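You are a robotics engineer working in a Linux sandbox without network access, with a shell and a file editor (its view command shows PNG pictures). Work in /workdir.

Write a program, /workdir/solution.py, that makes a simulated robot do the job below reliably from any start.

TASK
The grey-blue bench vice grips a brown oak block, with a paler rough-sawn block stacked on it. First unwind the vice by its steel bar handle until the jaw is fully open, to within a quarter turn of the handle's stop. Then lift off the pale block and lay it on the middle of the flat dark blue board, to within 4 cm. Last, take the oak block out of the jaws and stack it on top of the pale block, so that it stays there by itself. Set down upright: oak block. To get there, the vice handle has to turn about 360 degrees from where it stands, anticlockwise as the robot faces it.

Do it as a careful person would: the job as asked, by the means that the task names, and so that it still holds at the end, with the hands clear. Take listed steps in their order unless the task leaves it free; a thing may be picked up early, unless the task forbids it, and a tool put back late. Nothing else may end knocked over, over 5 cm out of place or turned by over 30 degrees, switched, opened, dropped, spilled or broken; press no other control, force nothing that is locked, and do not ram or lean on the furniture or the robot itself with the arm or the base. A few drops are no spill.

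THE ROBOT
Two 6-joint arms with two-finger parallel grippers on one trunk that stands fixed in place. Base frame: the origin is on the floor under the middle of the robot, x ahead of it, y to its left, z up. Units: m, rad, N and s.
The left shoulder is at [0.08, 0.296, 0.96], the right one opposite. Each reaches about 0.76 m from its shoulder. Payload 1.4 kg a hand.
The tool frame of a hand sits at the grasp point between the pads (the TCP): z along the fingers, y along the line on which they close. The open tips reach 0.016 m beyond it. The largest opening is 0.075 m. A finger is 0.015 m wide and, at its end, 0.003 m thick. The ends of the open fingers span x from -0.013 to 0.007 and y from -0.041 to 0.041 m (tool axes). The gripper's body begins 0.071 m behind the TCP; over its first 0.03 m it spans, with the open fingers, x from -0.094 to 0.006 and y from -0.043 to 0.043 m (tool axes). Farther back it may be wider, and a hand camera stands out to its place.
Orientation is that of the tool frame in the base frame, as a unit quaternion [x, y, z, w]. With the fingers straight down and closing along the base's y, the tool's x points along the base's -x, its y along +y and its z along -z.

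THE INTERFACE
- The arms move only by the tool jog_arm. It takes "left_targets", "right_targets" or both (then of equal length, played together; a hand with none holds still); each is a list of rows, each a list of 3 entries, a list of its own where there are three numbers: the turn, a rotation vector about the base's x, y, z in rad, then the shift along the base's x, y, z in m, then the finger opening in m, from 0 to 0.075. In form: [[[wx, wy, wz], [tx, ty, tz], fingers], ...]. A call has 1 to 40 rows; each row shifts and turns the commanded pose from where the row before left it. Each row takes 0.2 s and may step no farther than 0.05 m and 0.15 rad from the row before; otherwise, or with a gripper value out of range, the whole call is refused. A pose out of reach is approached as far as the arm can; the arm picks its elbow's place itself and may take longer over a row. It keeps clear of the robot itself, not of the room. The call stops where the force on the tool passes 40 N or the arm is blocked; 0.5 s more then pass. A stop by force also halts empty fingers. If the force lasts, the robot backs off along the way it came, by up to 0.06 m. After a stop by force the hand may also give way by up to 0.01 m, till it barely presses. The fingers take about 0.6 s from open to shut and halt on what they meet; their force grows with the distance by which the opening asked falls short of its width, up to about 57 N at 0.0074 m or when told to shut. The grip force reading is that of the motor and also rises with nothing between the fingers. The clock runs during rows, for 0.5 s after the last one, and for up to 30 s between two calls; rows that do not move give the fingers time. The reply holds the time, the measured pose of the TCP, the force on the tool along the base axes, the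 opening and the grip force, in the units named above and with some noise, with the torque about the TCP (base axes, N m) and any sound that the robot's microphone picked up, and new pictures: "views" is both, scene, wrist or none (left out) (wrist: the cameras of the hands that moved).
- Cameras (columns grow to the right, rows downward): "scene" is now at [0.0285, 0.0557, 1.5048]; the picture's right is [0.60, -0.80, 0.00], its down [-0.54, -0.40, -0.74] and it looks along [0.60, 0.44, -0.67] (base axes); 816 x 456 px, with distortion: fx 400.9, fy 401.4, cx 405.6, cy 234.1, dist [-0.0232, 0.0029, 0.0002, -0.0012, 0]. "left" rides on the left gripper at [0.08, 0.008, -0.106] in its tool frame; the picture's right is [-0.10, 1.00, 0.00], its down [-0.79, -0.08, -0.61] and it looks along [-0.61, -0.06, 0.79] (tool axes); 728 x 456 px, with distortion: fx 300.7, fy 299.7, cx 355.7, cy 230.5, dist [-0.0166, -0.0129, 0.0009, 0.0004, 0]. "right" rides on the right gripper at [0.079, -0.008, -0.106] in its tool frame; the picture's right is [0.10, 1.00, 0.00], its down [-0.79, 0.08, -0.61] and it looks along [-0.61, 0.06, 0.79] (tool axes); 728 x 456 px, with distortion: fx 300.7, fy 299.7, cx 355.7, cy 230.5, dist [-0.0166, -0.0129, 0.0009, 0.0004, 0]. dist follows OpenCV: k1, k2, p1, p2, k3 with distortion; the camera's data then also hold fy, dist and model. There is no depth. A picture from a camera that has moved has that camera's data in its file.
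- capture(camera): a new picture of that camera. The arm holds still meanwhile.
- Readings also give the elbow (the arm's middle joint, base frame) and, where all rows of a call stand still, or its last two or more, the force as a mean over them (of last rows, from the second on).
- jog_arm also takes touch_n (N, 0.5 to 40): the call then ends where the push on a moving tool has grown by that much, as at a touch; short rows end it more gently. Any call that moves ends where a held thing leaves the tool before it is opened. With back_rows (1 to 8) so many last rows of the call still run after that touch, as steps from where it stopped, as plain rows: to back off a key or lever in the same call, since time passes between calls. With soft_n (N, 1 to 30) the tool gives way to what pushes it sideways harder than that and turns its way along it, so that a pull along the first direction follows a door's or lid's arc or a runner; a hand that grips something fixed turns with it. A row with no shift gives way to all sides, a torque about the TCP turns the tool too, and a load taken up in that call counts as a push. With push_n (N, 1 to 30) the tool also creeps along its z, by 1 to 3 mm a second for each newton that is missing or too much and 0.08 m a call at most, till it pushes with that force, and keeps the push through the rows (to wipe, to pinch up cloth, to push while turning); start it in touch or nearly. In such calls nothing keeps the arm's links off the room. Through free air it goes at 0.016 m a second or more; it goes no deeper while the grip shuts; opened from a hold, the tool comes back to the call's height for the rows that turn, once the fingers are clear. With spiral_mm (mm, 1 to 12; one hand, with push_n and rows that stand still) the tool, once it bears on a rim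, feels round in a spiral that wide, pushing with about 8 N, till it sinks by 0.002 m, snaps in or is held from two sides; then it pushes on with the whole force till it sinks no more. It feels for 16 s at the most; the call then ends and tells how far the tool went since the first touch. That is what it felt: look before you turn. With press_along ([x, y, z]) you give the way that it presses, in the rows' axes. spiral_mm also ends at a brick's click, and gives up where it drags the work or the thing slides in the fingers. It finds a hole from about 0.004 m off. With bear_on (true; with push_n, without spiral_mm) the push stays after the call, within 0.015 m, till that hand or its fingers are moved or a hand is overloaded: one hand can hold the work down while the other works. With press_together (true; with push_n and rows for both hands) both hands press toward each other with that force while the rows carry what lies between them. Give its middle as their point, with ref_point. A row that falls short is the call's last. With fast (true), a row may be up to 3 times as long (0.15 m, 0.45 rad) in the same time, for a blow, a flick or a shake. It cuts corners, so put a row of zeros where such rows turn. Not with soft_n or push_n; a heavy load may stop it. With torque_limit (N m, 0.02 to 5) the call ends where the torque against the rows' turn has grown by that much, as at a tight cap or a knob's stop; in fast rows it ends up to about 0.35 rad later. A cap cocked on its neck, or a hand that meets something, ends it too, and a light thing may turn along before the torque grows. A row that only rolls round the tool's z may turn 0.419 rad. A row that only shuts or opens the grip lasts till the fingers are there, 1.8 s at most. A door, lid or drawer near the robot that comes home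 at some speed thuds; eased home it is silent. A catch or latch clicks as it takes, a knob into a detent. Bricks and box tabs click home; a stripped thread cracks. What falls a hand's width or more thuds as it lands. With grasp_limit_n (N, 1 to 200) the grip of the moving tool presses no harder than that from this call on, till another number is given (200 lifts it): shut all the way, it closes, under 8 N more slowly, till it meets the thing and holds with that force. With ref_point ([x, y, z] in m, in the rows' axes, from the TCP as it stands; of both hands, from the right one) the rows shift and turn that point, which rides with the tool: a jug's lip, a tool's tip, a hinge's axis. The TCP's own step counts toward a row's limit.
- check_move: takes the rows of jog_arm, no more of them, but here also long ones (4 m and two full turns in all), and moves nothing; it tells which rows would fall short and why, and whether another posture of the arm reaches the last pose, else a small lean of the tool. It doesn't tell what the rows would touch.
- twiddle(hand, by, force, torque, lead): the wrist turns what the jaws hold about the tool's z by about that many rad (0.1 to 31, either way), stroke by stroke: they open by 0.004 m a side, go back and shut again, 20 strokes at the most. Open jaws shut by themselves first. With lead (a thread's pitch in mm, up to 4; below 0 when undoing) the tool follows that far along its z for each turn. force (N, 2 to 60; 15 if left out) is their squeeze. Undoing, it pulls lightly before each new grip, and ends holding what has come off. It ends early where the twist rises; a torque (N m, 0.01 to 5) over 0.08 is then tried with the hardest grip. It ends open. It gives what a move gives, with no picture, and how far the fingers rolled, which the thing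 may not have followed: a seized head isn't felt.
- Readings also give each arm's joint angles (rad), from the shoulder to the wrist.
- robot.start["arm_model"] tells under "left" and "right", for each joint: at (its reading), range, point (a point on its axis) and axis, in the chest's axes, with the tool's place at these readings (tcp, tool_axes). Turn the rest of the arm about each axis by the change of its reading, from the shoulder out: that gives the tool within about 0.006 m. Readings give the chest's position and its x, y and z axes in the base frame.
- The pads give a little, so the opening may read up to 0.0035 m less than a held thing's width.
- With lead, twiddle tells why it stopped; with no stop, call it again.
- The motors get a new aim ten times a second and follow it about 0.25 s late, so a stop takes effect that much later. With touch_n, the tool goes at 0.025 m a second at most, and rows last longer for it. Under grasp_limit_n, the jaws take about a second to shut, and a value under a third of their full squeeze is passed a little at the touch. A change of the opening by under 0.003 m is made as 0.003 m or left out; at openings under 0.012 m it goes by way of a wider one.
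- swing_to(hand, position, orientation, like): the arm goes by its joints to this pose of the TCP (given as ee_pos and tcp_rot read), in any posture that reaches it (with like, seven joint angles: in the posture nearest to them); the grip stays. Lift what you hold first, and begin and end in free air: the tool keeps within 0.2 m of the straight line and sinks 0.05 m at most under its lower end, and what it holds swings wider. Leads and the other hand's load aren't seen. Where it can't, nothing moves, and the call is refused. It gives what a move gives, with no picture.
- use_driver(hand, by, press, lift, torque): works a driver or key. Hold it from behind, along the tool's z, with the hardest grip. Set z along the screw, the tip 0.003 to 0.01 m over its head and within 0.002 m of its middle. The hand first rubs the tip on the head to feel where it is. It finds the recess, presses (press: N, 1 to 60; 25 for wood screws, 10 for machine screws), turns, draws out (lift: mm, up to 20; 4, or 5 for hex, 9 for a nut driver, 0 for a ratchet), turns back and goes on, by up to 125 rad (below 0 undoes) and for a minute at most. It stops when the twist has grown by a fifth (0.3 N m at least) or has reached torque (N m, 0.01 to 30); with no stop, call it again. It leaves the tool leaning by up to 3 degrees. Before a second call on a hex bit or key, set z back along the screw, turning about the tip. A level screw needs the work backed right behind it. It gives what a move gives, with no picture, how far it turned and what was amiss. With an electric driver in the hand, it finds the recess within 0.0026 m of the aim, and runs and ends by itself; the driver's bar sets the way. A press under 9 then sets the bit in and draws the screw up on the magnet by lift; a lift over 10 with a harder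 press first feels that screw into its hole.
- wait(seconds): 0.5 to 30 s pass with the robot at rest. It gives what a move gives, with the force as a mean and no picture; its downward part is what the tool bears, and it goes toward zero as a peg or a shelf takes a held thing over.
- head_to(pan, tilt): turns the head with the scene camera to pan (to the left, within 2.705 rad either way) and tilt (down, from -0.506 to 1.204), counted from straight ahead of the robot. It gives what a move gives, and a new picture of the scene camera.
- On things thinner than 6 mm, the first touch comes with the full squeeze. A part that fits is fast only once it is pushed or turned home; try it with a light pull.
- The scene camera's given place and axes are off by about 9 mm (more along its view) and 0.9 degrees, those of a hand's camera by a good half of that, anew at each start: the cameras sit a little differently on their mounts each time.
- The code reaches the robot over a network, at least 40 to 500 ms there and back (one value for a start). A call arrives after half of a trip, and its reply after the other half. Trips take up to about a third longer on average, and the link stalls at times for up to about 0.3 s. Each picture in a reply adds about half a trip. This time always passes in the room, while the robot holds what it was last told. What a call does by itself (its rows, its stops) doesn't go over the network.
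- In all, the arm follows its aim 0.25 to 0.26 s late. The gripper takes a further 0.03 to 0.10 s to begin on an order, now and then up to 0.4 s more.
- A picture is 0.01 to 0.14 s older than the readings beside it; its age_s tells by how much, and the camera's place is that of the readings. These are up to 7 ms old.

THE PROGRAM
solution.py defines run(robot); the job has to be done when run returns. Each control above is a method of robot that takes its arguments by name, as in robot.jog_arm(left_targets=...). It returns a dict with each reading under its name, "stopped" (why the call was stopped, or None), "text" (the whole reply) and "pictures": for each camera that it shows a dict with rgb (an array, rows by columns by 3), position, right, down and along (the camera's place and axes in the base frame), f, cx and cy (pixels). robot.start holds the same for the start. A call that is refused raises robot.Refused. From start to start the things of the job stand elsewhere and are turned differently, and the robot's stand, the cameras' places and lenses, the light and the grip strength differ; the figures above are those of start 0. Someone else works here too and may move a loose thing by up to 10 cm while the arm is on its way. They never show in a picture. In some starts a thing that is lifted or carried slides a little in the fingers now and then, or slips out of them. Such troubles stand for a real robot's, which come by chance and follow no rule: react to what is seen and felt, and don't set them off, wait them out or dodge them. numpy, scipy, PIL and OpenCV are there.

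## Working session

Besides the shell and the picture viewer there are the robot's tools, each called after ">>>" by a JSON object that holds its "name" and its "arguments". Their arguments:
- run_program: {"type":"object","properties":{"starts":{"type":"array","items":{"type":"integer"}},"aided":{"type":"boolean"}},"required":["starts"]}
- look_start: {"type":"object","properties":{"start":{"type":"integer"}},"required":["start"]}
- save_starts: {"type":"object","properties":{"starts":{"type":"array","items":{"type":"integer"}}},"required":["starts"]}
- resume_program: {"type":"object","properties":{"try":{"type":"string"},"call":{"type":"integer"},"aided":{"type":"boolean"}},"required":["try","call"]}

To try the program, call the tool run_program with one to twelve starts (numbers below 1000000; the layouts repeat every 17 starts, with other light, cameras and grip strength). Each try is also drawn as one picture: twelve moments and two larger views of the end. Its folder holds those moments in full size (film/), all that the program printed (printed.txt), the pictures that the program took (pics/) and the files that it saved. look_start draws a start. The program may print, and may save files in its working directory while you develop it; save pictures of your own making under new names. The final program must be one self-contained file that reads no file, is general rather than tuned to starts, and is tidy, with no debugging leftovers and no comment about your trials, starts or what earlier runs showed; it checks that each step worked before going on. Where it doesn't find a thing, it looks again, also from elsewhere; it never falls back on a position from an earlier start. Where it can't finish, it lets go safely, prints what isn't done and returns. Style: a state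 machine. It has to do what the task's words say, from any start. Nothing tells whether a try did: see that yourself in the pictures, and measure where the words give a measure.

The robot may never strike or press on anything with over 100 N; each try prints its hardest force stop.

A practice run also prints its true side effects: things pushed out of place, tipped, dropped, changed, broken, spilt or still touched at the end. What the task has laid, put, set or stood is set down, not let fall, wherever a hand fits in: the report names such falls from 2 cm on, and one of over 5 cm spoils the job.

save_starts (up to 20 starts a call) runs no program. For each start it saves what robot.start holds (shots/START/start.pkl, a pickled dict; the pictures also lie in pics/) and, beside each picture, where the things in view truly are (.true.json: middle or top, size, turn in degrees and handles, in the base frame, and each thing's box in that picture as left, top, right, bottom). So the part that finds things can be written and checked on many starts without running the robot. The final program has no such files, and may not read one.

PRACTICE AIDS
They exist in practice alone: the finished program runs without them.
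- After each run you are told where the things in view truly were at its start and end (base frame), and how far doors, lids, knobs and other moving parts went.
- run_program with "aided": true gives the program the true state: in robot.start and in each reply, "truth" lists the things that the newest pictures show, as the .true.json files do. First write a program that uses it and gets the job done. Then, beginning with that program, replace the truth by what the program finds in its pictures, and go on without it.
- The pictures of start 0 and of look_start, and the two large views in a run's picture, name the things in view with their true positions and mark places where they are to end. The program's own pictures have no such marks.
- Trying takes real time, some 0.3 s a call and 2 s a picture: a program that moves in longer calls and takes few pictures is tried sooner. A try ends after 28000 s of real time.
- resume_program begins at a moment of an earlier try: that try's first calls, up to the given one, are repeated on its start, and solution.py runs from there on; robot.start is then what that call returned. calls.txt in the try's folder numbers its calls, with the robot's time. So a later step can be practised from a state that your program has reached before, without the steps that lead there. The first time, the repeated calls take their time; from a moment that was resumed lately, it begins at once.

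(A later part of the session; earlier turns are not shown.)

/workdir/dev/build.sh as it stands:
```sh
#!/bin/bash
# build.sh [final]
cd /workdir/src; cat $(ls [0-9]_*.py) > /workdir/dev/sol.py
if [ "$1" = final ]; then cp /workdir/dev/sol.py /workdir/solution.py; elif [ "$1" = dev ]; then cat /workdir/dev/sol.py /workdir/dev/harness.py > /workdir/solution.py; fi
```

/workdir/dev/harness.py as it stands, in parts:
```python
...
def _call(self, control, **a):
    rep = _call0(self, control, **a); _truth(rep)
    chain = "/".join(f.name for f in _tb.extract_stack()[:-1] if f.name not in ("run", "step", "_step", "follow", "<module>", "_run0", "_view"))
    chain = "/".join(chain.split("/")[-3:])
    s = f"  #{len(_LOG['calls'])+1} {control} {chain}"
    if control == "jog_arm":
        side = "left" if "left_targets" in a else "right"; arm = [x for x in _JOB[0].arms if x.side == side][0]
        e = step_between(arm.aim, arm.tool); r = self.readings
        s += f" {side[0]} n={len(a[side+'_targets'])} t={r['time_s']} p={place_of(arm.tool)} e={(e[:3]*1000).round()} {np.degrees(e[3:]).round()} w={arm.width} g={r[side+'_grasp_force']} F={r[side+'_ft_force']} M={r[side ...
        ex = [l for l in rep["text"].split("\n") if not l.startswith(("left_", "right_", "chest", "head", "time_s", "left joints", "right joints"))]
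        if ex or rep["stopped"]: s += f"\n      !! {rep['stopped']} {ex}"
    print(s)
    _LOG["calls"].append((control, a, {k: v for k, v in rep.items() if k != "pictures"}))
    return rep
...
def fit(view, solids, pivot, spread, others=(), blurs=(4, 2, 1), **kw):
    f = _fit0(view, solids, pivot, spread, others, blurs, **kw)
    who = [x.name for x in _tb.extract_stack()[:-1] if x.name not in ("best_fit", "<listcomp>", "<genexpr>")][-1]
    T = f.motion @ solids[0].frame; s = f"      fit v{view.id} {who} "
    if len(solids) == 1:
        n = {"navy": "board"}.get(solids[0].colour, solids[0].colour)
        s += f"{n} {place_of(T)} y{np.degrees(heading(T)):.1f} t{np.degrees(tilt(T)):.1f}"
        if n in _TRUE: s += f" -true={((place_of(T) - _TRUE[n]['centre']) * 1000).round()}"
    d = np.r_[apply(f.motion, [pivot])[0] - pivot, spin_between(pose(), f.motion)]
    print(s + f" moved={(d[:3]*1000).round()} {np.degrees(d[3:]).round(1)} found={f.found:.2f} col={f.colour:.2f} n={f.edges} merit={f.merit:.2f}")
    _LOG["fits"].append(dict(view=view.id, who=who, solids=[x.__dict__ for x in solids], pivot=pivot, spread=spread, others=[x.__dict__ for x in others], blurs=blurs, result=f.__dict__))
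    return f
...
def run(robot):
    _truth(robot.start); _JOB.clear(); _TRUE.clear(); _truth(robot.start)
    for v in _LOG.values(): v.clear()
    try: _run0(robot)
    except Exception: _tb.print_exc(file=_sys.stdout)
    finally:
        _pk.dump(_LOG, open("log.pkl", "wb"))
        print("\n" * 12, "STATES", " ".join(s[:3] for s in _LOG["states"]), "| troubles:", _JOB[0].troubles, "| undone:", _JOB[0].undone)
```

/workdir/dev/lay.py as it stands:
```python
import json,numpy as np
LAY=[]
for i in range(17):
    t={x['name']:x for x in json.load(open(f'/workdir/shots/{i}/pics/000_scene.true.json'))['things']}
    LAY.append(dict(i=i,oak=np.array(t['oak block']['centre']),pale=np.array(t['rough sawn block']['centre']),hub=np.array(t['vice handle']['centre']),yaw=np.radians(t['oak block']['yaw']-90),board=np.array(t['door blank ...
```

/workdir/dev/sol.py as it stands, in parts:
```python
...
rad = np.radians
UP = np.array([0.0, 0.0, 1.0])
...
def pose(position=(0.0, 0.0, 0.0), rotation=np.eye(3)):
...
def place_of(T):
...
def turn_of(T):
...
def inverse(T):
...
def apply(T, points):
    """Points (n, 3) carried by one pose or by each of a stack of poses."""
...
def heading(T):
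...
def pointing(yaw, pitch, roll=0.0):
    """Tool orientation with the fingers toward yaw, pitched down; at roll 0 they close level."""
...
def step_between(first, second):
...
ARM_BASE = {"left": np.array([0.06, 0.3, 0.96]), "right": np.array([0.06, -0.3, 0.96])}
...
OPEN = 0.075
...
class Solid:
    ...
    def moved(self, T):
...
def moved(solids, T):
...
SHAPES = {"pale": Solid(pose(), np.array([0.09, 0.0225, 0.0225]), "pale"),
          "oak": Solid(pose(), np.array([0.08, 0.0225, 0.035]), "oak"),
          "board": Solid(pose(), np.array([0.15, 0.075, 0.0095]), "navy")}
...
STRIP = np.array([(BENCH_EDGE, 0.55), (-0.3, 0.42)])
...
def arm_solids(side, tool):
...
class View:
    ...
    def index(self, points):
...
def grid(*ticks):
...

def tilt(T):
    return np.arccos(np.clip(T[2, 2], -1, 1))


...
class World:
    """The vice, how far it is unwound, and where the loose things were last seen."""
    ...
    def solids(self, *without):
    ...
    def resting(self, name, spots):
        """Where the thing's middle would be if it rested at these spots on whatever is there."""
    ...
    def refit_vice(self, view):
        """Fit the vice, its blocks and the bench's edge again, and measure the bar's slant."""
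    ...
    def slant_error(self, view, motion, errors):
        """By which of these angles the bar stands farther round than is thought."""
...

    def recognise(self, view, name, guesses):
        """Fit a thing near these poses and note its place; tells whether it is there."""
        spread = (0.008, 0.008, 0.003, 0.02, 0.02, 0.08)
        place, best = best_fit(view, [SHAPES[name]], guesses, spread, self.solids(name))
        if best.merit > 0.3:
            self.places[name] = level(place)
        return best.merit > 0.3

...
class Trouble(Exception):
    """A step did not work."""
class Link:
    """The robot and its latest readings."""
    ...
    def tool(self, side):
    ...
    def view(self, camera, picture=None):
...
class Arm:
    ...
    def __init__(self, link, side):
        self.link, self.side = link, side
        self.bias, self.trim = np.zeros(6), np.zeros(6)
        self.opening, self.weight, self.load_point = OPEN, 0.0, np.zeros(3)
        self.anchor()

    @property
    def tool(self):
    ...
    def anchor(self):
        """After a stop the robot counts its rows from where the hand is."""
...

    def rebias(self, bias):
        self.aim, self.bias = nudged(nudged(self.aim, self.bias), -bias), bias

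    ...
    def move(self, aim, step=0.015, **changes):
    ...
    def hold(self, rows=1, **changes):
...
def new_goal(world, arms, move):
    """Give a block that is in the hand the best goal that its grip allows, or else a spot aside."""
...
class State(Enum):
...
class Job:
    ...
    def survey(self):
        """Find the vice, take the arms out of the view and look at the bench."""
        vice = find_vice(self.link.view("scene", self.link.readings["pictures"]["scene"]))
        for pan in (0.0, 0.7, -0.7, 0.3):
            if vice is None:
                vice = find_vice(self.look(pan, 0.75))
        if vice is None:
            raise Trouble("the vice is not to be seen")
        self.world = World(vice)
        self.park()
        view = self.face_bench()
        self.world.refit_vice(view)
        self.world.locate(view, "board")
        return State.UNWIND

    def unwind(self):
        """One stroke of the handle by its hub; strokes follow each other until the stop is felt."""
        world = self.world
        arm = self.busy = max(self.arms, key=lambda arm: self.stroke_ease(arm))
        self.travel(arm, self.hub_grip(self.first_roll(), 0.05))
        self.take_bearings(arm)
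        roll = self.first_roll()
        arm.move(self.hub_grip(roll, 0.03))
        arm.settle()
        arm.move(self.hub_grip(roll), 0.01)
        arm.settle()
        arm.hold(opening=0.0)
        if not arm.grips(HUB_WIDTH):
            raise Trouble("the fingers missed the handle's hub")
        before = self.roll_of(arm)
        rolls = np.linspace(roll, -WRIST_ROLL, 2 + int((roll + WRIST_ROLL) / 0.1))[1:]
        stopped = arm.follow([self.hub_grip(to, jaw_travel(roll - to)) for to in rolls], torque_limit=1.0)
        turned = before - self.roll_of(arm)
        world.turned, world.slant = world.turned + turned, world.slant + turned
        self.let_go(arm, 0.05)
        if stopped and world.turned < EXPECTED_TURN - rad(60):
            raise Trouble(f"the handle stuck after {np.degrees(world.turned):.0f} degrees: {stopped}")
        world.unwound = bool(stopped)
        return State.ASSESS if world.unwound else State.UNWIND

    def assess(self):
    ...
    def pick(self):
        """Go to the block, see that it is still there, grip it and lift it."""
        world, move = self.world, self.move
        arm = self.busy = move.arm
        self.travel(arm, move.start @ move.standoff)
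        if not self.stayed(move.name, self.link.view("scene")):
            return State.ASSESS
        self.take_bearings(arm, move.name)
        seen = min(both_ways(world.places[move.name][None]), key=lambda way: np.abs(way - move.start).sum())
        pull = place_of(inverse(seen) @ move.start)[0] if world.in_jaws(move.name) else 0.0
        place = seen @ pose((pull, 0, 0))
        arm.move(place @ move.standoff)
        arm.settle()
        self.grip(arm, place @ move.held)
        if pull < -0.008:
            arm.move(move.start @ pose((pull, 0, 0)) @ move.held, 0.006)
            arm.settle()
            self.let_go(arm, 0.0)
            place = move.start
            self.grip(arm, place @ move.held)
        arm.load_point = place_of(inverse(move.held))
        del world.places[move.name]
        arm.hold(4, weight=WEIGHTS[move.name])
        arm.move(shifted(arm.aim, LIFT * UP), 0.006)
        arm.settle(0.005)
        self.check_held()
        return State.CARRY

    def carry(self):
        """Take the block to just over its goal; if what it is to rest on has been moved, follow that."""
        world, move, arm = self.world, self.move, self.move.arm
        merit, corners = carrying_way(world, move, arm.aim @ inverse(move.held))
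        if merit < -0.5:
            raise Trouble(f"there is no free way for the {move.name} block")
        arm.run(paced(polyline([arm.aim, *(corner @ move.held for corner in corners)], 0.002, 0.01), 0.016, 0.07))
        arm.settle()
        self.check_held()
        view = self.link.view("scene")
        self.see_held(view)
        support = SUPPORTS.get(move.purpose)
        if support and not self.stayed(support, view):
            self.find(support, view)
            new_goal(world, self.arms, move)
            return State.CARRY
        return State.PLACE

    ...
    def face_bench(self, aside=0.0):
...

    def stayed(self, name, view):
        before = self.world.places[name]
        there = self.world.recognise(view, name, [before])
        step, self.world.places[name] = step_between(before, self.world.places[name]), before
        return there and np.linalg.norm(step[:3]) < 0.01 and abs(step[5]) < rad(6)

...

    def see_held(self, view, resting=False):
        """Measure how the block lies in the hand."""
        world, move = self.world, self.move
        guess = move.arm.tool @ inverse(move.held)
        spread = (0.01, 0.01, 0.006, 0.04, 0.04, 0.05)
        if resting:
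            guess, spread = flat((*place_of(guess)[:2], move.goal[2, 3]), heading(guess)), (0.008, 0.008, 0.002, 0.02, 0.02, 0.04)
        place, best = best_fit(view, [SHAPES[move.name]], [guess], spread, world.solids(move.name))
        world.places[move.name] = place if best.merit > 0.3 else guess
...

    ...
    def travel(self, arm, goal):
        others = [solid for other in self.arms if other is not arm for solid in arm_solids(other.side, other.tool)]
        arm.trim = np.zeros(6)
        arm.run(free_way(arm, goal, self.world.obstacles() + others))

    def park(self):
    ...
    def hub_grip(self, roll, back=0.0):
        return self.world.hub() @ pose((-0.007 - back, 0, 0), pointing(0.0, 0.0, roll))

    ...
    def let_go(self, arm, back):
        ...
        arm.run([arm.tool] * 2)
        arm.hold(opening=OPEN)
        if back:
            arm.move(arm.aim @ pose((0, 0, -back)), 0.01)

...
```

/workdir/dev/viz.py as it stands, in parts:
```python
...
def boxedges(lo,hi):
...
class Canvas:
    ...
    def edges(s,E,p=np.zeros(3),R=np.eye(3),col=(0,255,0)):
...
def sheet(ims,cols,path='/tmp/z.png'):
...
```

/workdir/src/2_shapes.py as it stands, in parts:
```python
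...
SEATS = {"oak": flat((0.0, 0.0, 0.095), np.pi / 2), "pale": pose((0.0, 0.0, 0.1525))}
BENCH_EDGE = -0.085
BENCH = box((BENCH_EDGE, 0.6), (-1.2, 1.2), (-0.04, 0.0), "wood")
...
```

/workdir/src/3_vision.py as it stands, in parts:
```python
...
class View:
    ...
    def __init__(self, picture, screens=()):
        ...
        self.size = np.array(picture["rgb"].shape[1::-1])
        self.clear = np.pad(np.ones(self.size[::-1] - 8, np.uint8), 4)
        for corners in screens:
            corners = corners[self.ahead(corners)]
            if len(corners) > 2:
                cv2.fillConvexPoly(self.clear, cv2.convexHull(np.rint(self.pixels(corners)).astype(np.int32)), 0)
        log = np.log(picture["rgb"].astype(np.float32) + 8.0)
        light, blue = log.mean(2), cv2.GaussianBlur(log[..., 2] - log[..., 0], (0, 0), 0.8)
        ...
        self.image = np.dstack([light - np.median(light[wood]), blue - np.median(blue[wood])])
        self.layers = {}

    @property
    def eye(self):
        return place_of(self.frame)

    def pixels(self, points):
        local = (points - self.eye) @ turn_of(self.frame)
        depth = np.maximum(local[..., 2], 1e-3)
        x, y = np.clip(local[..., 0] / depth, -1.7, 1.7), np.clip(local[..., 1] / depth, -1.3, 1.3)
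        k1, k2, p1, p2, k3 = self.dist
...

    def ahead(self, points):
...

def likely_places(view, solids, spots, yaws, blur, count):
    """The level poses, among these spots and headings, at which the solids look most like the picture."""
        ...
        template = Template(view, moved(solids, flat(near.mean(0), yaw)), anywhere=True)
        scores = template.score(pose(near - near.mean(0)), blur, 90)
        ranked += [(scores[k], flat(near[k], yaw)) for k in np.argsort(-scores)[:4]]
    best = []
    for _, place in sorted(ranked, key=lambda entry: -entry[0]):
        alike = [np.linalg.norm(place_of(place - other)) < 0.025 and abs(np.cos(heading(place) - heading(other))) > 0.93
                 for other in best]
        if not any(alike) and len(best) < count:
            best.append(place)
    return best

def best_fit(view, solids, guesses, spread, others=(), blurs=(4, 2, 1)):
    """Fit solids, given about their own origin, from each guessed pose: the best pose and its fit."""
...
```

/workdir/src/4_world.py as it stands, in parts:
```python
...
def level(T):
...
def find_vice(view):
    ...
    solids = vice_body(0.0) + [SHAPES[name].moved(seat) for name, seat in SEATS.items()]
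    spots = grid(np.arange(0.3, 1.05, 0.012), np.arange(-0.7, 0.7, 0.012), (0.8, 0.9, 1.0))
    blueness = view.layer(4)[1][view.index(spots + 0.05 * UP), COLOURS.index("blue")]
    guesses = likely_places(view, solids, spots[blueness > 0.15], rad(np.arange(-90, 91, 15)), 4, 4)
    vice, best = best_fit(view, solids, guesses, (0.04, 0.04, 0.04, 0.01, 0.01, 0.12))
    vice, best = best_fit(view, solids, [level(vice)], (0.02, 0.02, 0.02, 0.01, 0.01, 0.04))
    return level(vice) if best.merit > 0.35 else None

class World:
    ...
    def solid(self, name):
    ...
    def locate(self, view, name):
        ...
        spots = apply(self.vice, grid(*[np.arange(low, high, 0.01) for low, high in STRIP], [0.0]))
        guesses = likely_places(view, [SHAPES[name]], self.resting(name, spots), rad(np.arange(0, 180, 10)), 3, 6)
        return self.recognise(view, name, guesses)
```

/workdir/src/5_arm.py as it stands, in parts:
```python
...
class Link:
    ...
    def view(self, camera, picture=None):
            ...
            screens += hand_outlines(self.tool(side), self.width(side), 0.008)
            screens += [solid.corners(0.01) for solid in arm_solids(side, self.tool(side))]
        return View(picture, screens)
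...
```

View /tmp/z.png

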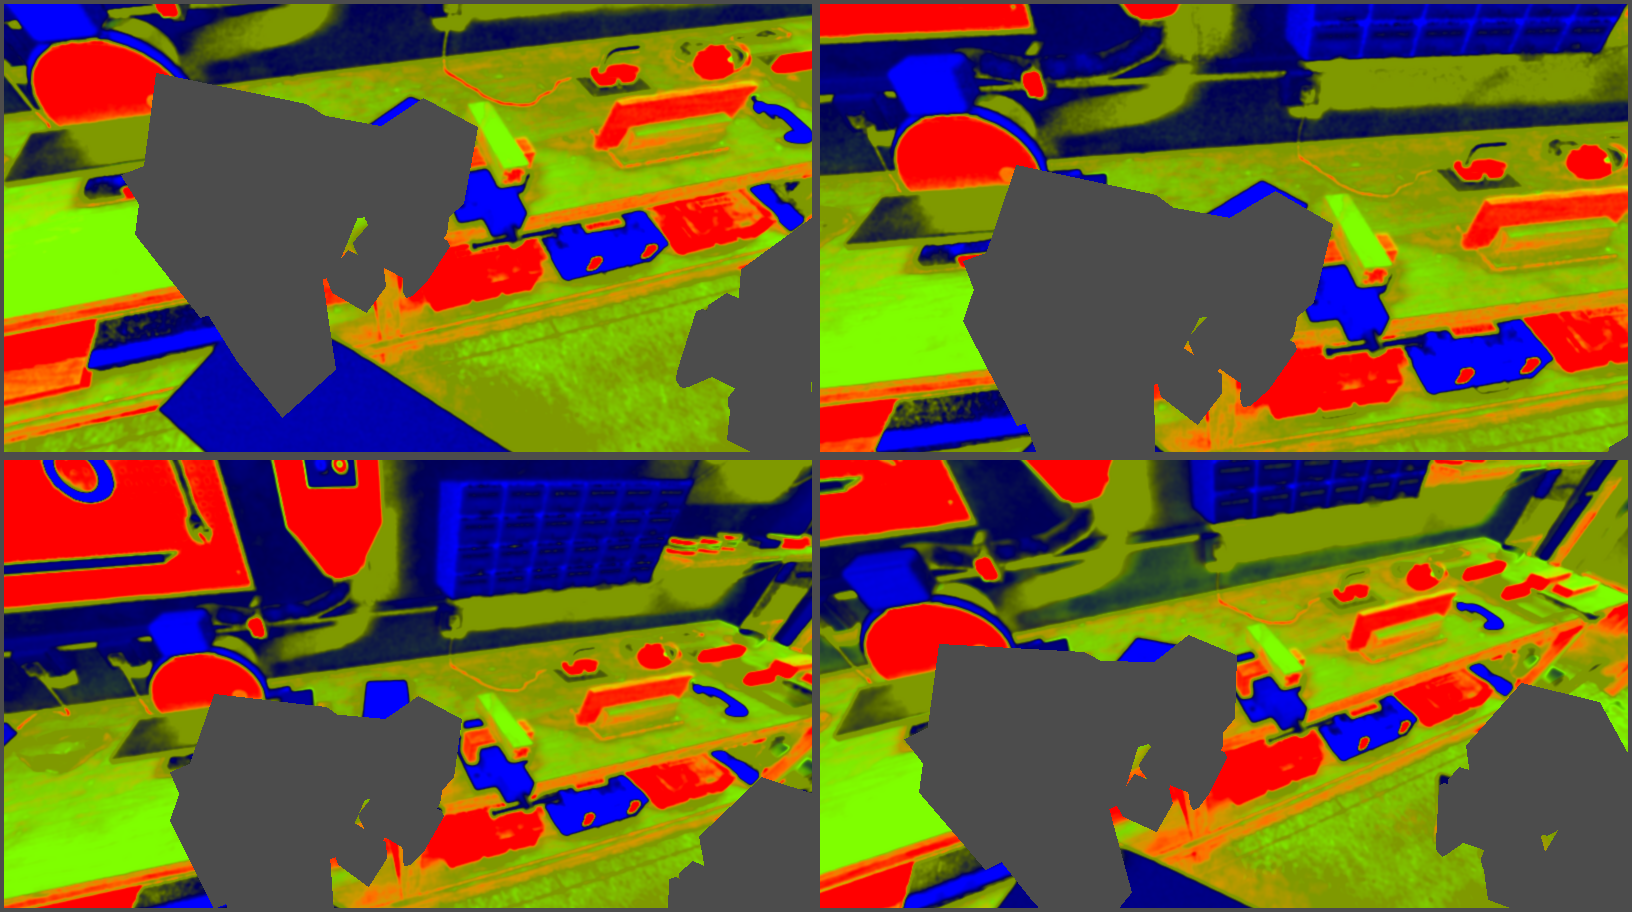

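```bash
cd /workdir && cat >> dev/common.py <<'E'
import glob
def load(n):
    d=glob.glob(f'/workdir/runs/{int(n):03d}_*')[0]; L=pickle.load(open(d+'/log.pkl','rb')); L['dir']=d; return L
def picture(V): return dict(V['pic'],rgb=cv2.imdecode(V['jpg'],cv2.IMREAD_COLOR))
class R: pass
def link_of(V):
    r=R(); r.start=V['readings']; return Link(r)
def view_of(V): return link_of(V).view(V['camera'],picture(V))
def world_of(V):
    w=World(V['world']['vice']); w.__dict__.update(V['world']); return w
def draw_solid(c,s,col=(0,255,0)):
    from viz import boxedges
    c.edges(boxedges(-s.half,s.half),place_of(s.frame),turn_of(s.frame),col)
def canvas(V,roi=None,k=2):
    p=picture(V); p={k_:(np.array(x) if isinstance(x,list) else x) for k_,x in p.items()}
    return Canvas(p,roi,k)
E
cat > /tmp/m.py <<'E'
import sys; sys.path.insert(0,'/workdir/dev')
from common import *
L=load(5); ims=[]
for k in (0,6,8,11):
    V=L['views'][k]; c=canvas(V,(150,80,716,456) if k else (100,80,666,456),1.6); link=link_of(V)
    for side in ARM_BASE:
        for s,col in zip(arm_solids(side,link.tool(side)),[(255,0,0),(0,255,0),(0,0,255),(255,255,0),(255,0,255),(0,255,255),(255,128,0)]): draw_solid(c,s,col)
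    ims.append(c.im)
sheet(ims,2)
E
python /tmp/m.py
```

```text
(no output)
```

View /tmp/z.png

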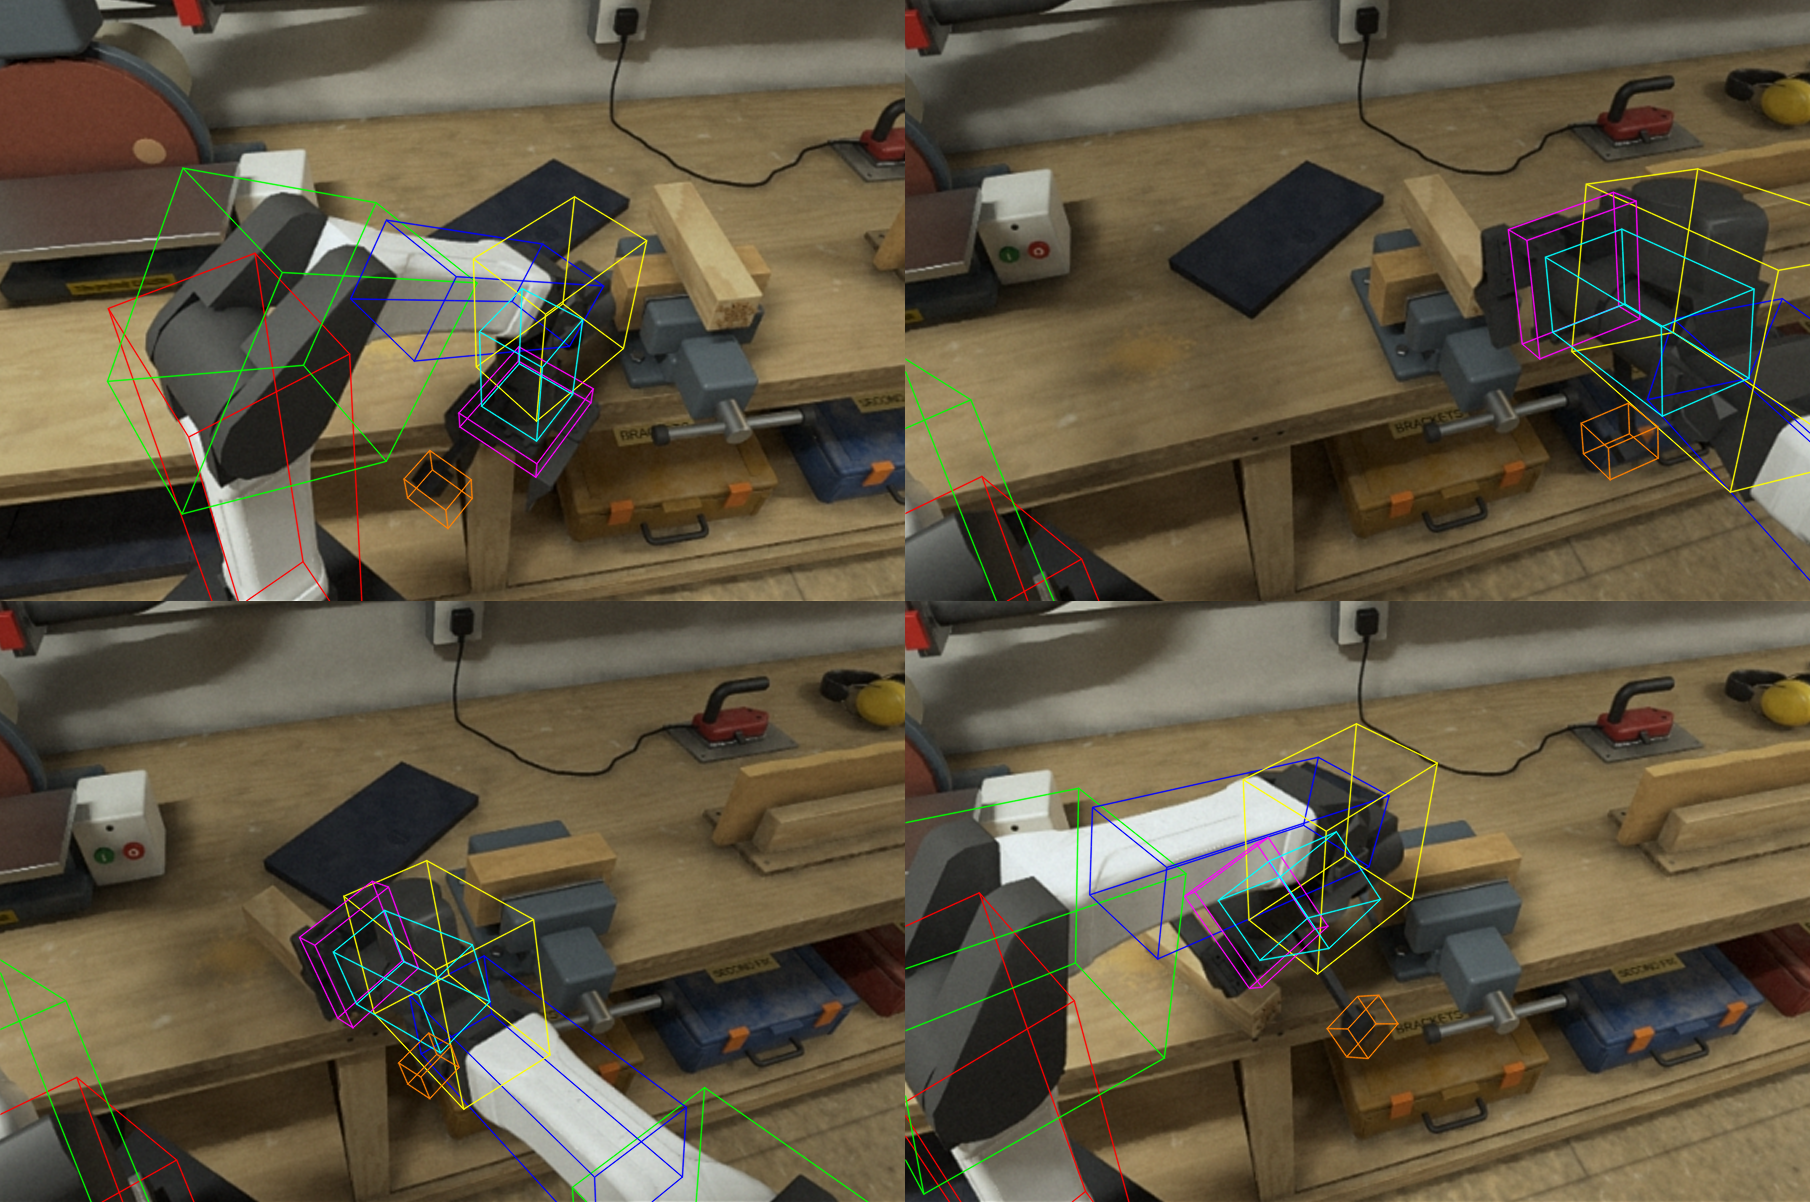

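```bash
cd /workdir && python - <<'E'
import re
def sub(path,a,b,n=1):
    s=open(path).read(); assert s.count(a)>=1,(path,a); open(path,'w').write(s.replace(a,b) if n==0 else s.replace(a,b,n))
V='src/3_vision.py'
sub(V,'''        self.clear = np.pad(np.ones(self.size[::-1] - 8, np.uint8), 4)
        for corners in screens:
            corners = corners[self.ahead(corners)]
            if len(corners) > 2:
                cv2.fillConvexPoly(self.clear, cv2.convexHull(np.rint(self.pixels(corners)).astype(np.int32)), 0)
        log''','''        log''')
sub(V,'''        self.layers = {}

''','''        self.layers = {}
        clear = np.ones(self.size[::-1], np.uint8)
        for corners in screens:
            corners = corners[self.ahead(corners)]
            if len(corners) > 2:
                cv2.fillConvexPoly(clear, cv2.convexHull(np.rint(self.pixels(corners)).astype(np.int32)), 0)
        wooden = (self.image[..., 1] < 0.2) & (self.image[..., 0] > -0.8)
        self.clear = np.pad((clear | cv2.erode(wooden.astype(np.uint8), np.ones((7, 7))))[4:-4, 4:-4], 4)

''')
sub(V,'''    @property
    def merit(self):
        return self.found * self.colour * self.edges / (self.edges + 15)
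''','''    @property
    def merit(self):
        return self.found * self.colour * self.edges / (self.edges + 15)

    @property
    def plausible(self):
        return self.found > 0.45 and self.colour > 0.3 and self.edges >= 20
''')
sub(V,'def likely_places(view, solids, spots, yaws, blur, count):','def likely_places(view, solids, spots, yaws, count, apart):')
sub(V,'near.mean(0)), blur, 90)','near.mean(0)), 3, 120)')
sub(V,'for k in np.argsort(-scores)[:4]]','for k in np.argsort(-scores)[:12]]')
sub(V,'''        alike = [np.linalg.norm(place_of(place - other)) < 0.025 and abs(np.cos(heading(place) - heading(other))) > 0.93
                 for other in best]
        if not any(alike) and len(best) < count:
            best.append(place)
''','''        alike = (np.linalg.norm(place_of(place - other)) < apart and abs(np.cos(heading(place) - heading(other))) > 0.93
                 for other in best)
        if len(best) < count and not any(alike):
            best.append(place)
''')
W='src/4_world.py'
sub(W,'np.arange(-0.7, 0.7, 0.012), (0.8, 0.9, 1.0))','np.arange(-0.7, 0.7, 0.012), [BENCH_HEIGHT])')
sub(W,'rad(np.arange(-90, 91, 15)), 4, 4)','rad(np.arange(-90, 91, 15)), 14, 0.07)')
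sub(W,'''(0.04, 0.04, 0.04, 0.01, 0.01, 0.12))
    vice, best = best_fit(view, solids, [level(vice)], (0.02, 0.02, 0.02, 0.01, 0.01, 0.04))
''','''(0.02, 0.02, 0.015, 0.01, 0.01, 0.1))
''')
sub(W,'rad(np.arange(0, 180, 10)), 3, 6)','rad(np.arange(0, 180, 10)), 6, 0.025)')
sub('src/2_shapes.py','BENCH_EDGE = -0.085','BENCH_HEIGHT, BENCH_EDGE = 0.9, -0.085')
A='src/5_arm.py'
sub(A,'screens += [solid.corners(0.01) for','screens += [solid.corners(0.003) for')
E
bash dev/build.sh && python /tmp/fv.py $(seq 0 9) > /tmp/a.txt & sleep 1; cd /workdir; python /tmp/fv.py $(seq 10 19) > /tmp/b.txt; wait; cat /tmp/a.txt /tmp/b.txt
```

```text
0 [0.78 0.75 315 0.56] [-0.  1. -2.] 0.1 3.4s [ 3.  1. -6.] -0.2 0.0 [0.32 0.39 103 0.11] board False 1.6s 24 17.0 17 185.0 1.2s
1 [0.89 0.68 330 0.58] [  3. -20.   3.] -1.1 3.5s [  7. -19.  -2.] -0.7 0.0 [1.00 0.84 46 0.63] board [13.  8. -0.] 1.5s 22 10.0 17 185.0 1.3s
2 [0.88 0.67 325 0.56] [ 12.   7. -15.] -1.0 3.5s [ 15.   6. -19.] -0.9 0.0 [0.45 0.33 71 0.12] board False 1.5s 21 36.0 17 185.0 1.2s
3 [0.82 0.61 260 0.47] [-17.  -3. -14.] -0.7 3.8s [ -9.  -2. -22.] 0.0 0.0 [0.44 0.44 82 0.16] board False 1.6s 19 21.0 17 185.0 1.1s
4 [0.92 0.60 260 0.52] [-2. -8. 12.] -1.4 3.9s [-3. -8. 11.] -1.2 0.0 [0.77 0.77 90 0.51] board [5. 4. 2.] 1.7s 28 3.0 17 171.0 1.3s
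5 [0.86 0.71 346 0.58] [-23.  -3. -17.] 0.5 4.0s [-24.  -5. -21.] -0.3 0.0 [0.81 0.82 44 0.49] board [-12.   2.   3.] 1.5s 21 7.0 17 185.0 1.2s
6 [0.92 0.72 227 0.62] [  5.   1. -22.] 0.8 3.8s [  7.   1. -27.] 0.9 0.0 [0.99 0.62 99 0.53] board [-8.  2.  3.] 1.7s 22 100.0 17 106.0 0.0s
7 [0.85 0.71 362 0.58] [  7.   4. -23.] 0.5 3.7s [  5.   2. -24.] 0.3 0.0 [0.92 0.63 103 0.51] board [-1.  3. -1.] 1.7s 17 105.0 17 186.0 0.0s
8 [0.87 0.65 323 0.54] [ -1. -10. -13.] -0.3 3.5s [  3. -10. -18.] 0.0 0.0 [0.50 0.42 90 0.18] board False 1.6s 21 24.0 17 185.0 1.2s
9 [0.87 0.68 293 0.56] [ 10.  24. -22.] 1.5 3.6s [ 10.  23. -26.] 1.4 0.0 [1.00 0.77 77 0.65] board [-13.   5.   2.] 1.5s 17 117.0 17 186.0 0.0s
10 [0.85 0.63 275 0.51] [0. 0. 2.] -0.3 3.8s [ 4. -0. -3.] -0.2 0.0 [0.75 0.62 59 0.37] board [2. 5. 2.] 1.5s 21 18.0 17 186.0 1.2s
11 [0.89 0.66 294 0.56] [  1.   1. -15.] -0.5 3.9s [  2.   0. -17.] -0.7 0.0 [0.54 0.45 100 0.21] board False 1.6s 21 27.0 17 185.0 1.2s
12 [0.88 0.71 336 0.59] [ 6. -7. 15.] -1.7 3.6s [ 7. -6. 14.] -1.3 0.0 [0.92 0.79 84 0.61] board [12.  1.  3.] 1.5s 17 67.0 17 186.0 0.0s
13 [0.88 0.65 304 0.55] [ -3. -19.  -4.] -0.8 3.7s [ -8. -23.  -1.] -1.0 0.0 [0.44 0.32 117 0.13] board False 1.6s 21 41.0 17 186.0 1.2s
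14 [0.81 0.63 285 0.49] [ 11. -16.  -5.] 0.9 3.9s [ 13. -20.  -8.] -0.1 0.0 [0.38 0.31 74 0.10] board False 1.6s 22 24.0 17 185.0 1.2s
15 [0.87 0.60 282 0.50] [-1. -4.  2.] 0.4 4.1s [ 6. -7. -5.] 0.1 0.0 [1.00 0.70 70 0.58] board [-6.  5.  1.] 1.7s 21 15.0 17 181.0 1.2s
16 [0.85 0.69 360 0.56] [ 15.  -3. -22.] 0.7 3.8s [ 12.  -6. -23.] 0.3 0.0 [0.40 0.55 47 0.17] board False 1.6s 23 27.0 17 185.0 1.1s
17 [0.85 0.74 282 0.60] [-5.  6. -1.] 0.3 3.7s [-2.  6. -5.] -0.0 0.0 [0.38 0.40 117 0.13] board False 1.6s 24 16.0 17 185.0 1.2s
18 [0.87 0.65 283 0.53] [ 5. -7. -6.] -0.2 3.6s [  9.  -6. -11.] 0.2 0.0 [1.00 0.81 40 0.59] board [-2.  2.  2.] 1.5s 21 22.0 17 185.0 1.2s
19 [0.88 0.62 293 0.52] [15. 14. -7.] 0.3 3.8s [ 18.  14. -11.] 0.3 0.0 [0.36 0.28 82 0.09] board False 1.5s 22 34.0 17 186.0 1.1s
```

```bash
cd /workdir && cat > dev/ed.py <<'E'
def sub(path,a,b):
    path='/workdir/src/'+{'1':'1_geom','2':'2_shapes','3':'3_vision','4':'4_world','5':'5_arm','6':'6_plan','7':'7_job'}[path]+'.py' if len(path)==1 else path
    s=open(path).read(); assert s.count(a)==1,(path,s.count(a),a); open(path,'w').write(s.replace(a,b))
def between(path,a,b,new):
    path='/workdir/src/'+{'1':'1_geom','2':'2_shapes','3':'3_vision','4':'4_world','5':'5_arm','6':'6_plan','7':'7_job'}[path]+'.py' if len(path)==1 else path
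    s=open(path).read(); assert s.count(a)==1,(path,s.count(a),a); i=s.index(a); j=s.index(b,i+1) if b else len(s)
    open(path,'w').write(s[:i]+new+s[j:])
E
python - <<'E'
import sys; sys.path.insert(0,'dev')
from ed import *
between('4','    def recognise(',None,'''    def sight(self, view, name, guesses):
        spread = (0.008, 0.008, 0.003, 0.02, 0.02, 0.08)
        place, best = best_fit(view, [SHAPES[name]], guesses, spread, self.solids(name))
        return level(place), best

    def search(self, view, name):
        """The thing's place, where it last was or else anywhere on the strip of bench, or None."""
        last, here = self.sight(view, name, [self.places[name]] if name in self.places else [])
        if here.found > 0.8 and here.merit > 0.3:
            return last
        spots = apply(self.vice, grid(*[np.arange(low, high, 0.01) for low, high in STRIP], [0.0]))
        guesses = likely_places(view, [SHAPES[name]], self.resting(name, spots), rad(np.arange(0, 180, 10)), 6, 0.025)
        other, there = self.sight(view, name, guesses)
        if there.merit > max(0.3, here.merit + 0.05):
            return other
        return last if here.plausible else None

    def locate(self, view, name):
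        """Look for a thing and note its place; tells whether it was found."""
        place = self.search(view, name)
        if place is not None:
            self.places[name] = place
        return place is not None
''')
sub('4','def tilt(T):','''def apart(first, second):
    """How far (m) the ends of a block are from where they were, whichever way round it is taken."""
    ends = np.array([(0.08, 0, 0), (-0.08, 0, 0)])
    return min(np.linalg.norm(apply(first, ends) - apply(second, sign * ends), axis=1).max() for sign in (1, -1))


def tilt(T):''')
sub('3','count, apart):','count, spacing):'); sub('3','< apart and abs(np.cos(heading(place) - heading(other))) > 0.93\n                 for other in best)','< spacing\n                 and abs(np.cos(heading(place) - heading(other))) > 0.93 for other in best)')
sub('5','''        self.opening, self.weight, self.load_point = OPEN, 0.0, np.zeros(3)
''','''        self.opening, self.weight, self.load_point = OPEN, 0.0, np.zeros(3)
        self.sighted = self.adrift = False
''')
sub('5','''                self.anchor()
                return''','''                self.anchor()
                self.adrift = True
                return''')
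sub('5','''    def rebias(''','''    def come_to(self):
        """The hand moves on a little after a stop; once it is free, it shows where the command has stayed."""
        if self.adrift:
            self.anchor()
            self.adrift = False

    def rebias(''')
sub('7','''        self.world = World(vice)
        self.park()
        view = self.face_bench()
        self.world.refit_vice(view)
''','''        self.world = World(vice)
        self.share_bias((BENCH_HEIGHT - vice[2, 3]) * UP)
        self.park()
        view = self.face_bench()
        self.world.refit_vice(view)
        self.share_bias((BENCH_HEIGHT - self.world.vice[2, 3]) * UP)
''')
sub('7','''        if not self.stayed(move.name, self.link.view("scene")):
            return State.ASSESS
''','')
between('7','        if support and not self.stayed','        return State.PLACE','''        seen = world.search(view, support) if support else None
        if seen is not None and apart(seen, world.places[support]) > 0.015:
            world.places[support] = seen
            new_goal(world, self.arms, move)
            return State.CARRY
''')
between('7','    def stayed(','    def see_held','''    def share_bias(self, shift):
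        """Most of the bias comes from the head's camera, and so holds for an arm that has not measured its own."""
        for arm in self.arms:
            if not arm.sighted:
                arm.rebias(np.r_[shift, 0.0, 0.0, 0.0])

    def take_bearings(self, arm, name=None):
        """Learn from the hand's camera where the hand is among the things, and where exactly its target is."""
        world, view, read = self.world, self.link.view(arm.side), self.link.tool(arm.side)
        motion = read @ inverse(arm.tool)
        whole = fit(view, moved(world.solids(), motion), place_of(read), [0.01] * 3 + [0.05] * 3, (), (8, 4, 2))
        motion = whole.motion @ motion
        if whole.found < 0.3:
            raise Trouble(f"the {arm.side} hand's camera does not show what is expected")
        if name:
            guess, others = motion @ world.places[name], moved(world.solids(name), motion)
            place, near = best_fit(view, [SHAPES[name]], [guess], (0.004, 0.004, 0.002, 0.01, 0.01, 0.03), others, (4, 2))
            other, far = best_fit(view, [SHAPES[name]], [guess], (0.03, 0.03, 0.002, 0.01, 0.01, 0.15), others, (8, 4, 2))
            if not near.plausible or (far.merit > near.merit + 0.08 and apart(place, other) > 0.015):
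                raise Trouble(f"the {name} block is not where it was")
            world.places[name] = level(inverse(motion) @ place)
        else:
            error = world.slant_error(view, motion, rad(np.arange(-40, 41, 2)))
            world.turned, world.slant = world.turned + error * (world.turned > 0), world.slant + error
        arm.rebias(step_between(inverse(motion) @ read, read))
        arm.sighted = True
        self.share_bias(arm.bias[:3])

''')
sub('7','''        arm.trim = np.zeros(6)
        arm.run(free_way''','''        arm.come_to()
        arm.trim = np.zeros(6)
        arm.run(free_way''')
sub('7','''        arm.hold(opening=OPEN)
''','''        arm.hold(opening=OPEN)
        arm.come_to()
''')
sub('7','pointing(0.0, 0.0, roll))','pointing(0.0, 0.0, roll)) @ pose((0.005, 0, 0))')
sub('7','''        world.unwound = bool(stopped)
''','''        world.unwound = bool(stopped)
        self.undone = self.undone[world.unwound:]
''')
sub('dev/harness.py','''if f.name not in ("run", "step", "_step", "follow", "<module>", "_run0", "_view"))''','''if f.name not in ("run", "step", "_step", "follow", "<module>", "_run0", "_view", "_run_code", "_run_module_as_main"))''')
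sub('dev/harness.py','''("best_fit", "<listcomp>", "<genexpr>")''','''("best_fit", "sight", "<listcomp>", "<genexpr>")''')
sub('dev/harness.py','''print("\\n" * 12, "STATES"''','''print(" " * 1500, "STATES"''')
E
bash dev/build.sh dev
```

```text
(no output)
```

>>> {"name": "run_program", "arguments": {"starts": [0], "aided": true}}

```text
start 0: the program ran to its end; ended at 296 s after 124 calls; force stops 0; side effects: none; picture: runs/006_start0/film.png
truly, at the start (base frame, m): vice handle middle [0.455, 0.073, 0.955], turned to 360.2 degrees (shut 0.0, open 2000.0); rough sawn block middle [0.559, 0.177, 1.052], turned 135.0 degrees; door blank offcut middle [0.625, 0.434, 0.909], turned 172.0 degrees; oak block middle [0.56, 0.178, 0.995], turned 135.0 degrees; vice jaw middle [0.511, 0.129, 0.975], slid to 0.009 (shut 0.0, open 0.05); hinge cup mark middle [0.619, 0.395, 0.918], slid to 0.0 (shut 0.0, open 0.012)
truly, at the end (base frame, m): vice handle middle [0.448, 0.066, 0.955], turned to 0.9 degrees (shut 0.0, open 2000.0); rough sawn block middle [0.629, 0.441, 0.941], turned 88.0 degrees; door blank offcut middle [0.625, 0.434, 0.909], turned 172.0 degrees; oak block middle [0.637, 0.447, 0.999], turned 178.0 degrees; sanding disc middle [0.261, 0.827, 1.07], turned to 0.0 degrees (shut 0.0, open 360.0); disc sander start button middle [0.365, 0.679, 0.955], slid to -0.0 (shut 0.0, open 0.003); extractor blast gate middle [0.453, 0.832, 1.2], slid to 0.0 (shut 0.0, open 0.085); disc sander stop button middle [0.39, 0.653, 0.955], slid to -0.0 (shut 0.0, open 0.003)
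truly, parts that move: vice handle turns from 0 (shut) to 2000 (open) degrees: 360.2 at the start, -0 to 360.2 on the way, 0.9 at the end; vice jaw slides from 0 (shut) to 50 (open) mm: 9 at the start, 0 to 9 on the way, 0 at the end; hinge cup mark slides from 0 (shut) to 12 (open) mm: 0 at the start, 0 to 0 on the way, 0 at the end; sanding disc turns from 0 (shut) to 360 (open) degrees: 0 at the start, 0 to 0 on the way, 0 at the end; extractor blast gate slides from 0 (shut) to 85 (open) mm: 0 at the start, 0 to 0 on the way, 0 at the end; disc sander start button slides from 0 (shut) to 3 (open) mm: -0 at the start, -0 to -0 on the way, -0 at the end; disc sander stop button slides from 0 (shut) to 3 (open) mm: -0 at the start, -0 to -0 on the way, -0 at the end; chip extractor start button slides from 0 (shut) to 3 (open) mm: -0 at the start, -0 to -0 on the way, -0 at the end
 -0.] w=0.0748 g=0.0 F=[-0.3, 0.8, 2.2] M=[-0.06, 0.07, -0.08] m=77
  #124 capture assess
      truth pale[0.629, 0.441, 0.941]y88t0 oak[0.637, 0.447, 0.999]y178t0 board[0.625, 0.434, 0.909]y172t0 h0.9
      fit v19 search board [0.6291 0.4412 0.9048] y171.8 t0.5 -true=[ 4.  7. -4.] moved=[-0.  0.  0.] [ 0.4 -0.3  0. ] found=0.97 col=0.59 n=133 merit=0.51
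      fit v19 search oak [0.6409 0.4524 0.9961] y-2.2 t0.6 -true=[ 4.  5. -3.] moved=[3. 3. 1.] [ 0.6 -0.1 -0.2] found=0.91 col=0.99 n=95 merit=0.78
      fit v19 search pale [0.6335 0.4475 0.9373] y-2.0 t0.6 -true=[ 4.  7. -4.] moved=[ 0.  0. -0.] [0.6 0.  0.2] found=0.95 col=0.58 n=68 merit=0.45
The vice is open, the pale block lies on the board and the oak block stands on it.
   -> END cpu=2.1 turned=376 slant=376 lbias=[-7.  3. -1.][ 0.4 -2.4 -1.4] rbias=[4. 5. 9.][-0.8 -1.   1.4]
                                                                                                                                                                                                                                                                                                                                                                                                                                                                                                                                                                                                                                                                                                                                                                                                                                                                                                                                                                                                                                                                                                                                                                                                                                                                                                                                                                                                                                                                                                                                                             STATES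 SUR UNW UNW UNW ASS PIC CAR PLA ASS PIC REC ASS PIC CAR PLA ASS PIC CAR PLA ASS | troubles: ['the pale block is not where it was'] | undone: []
```

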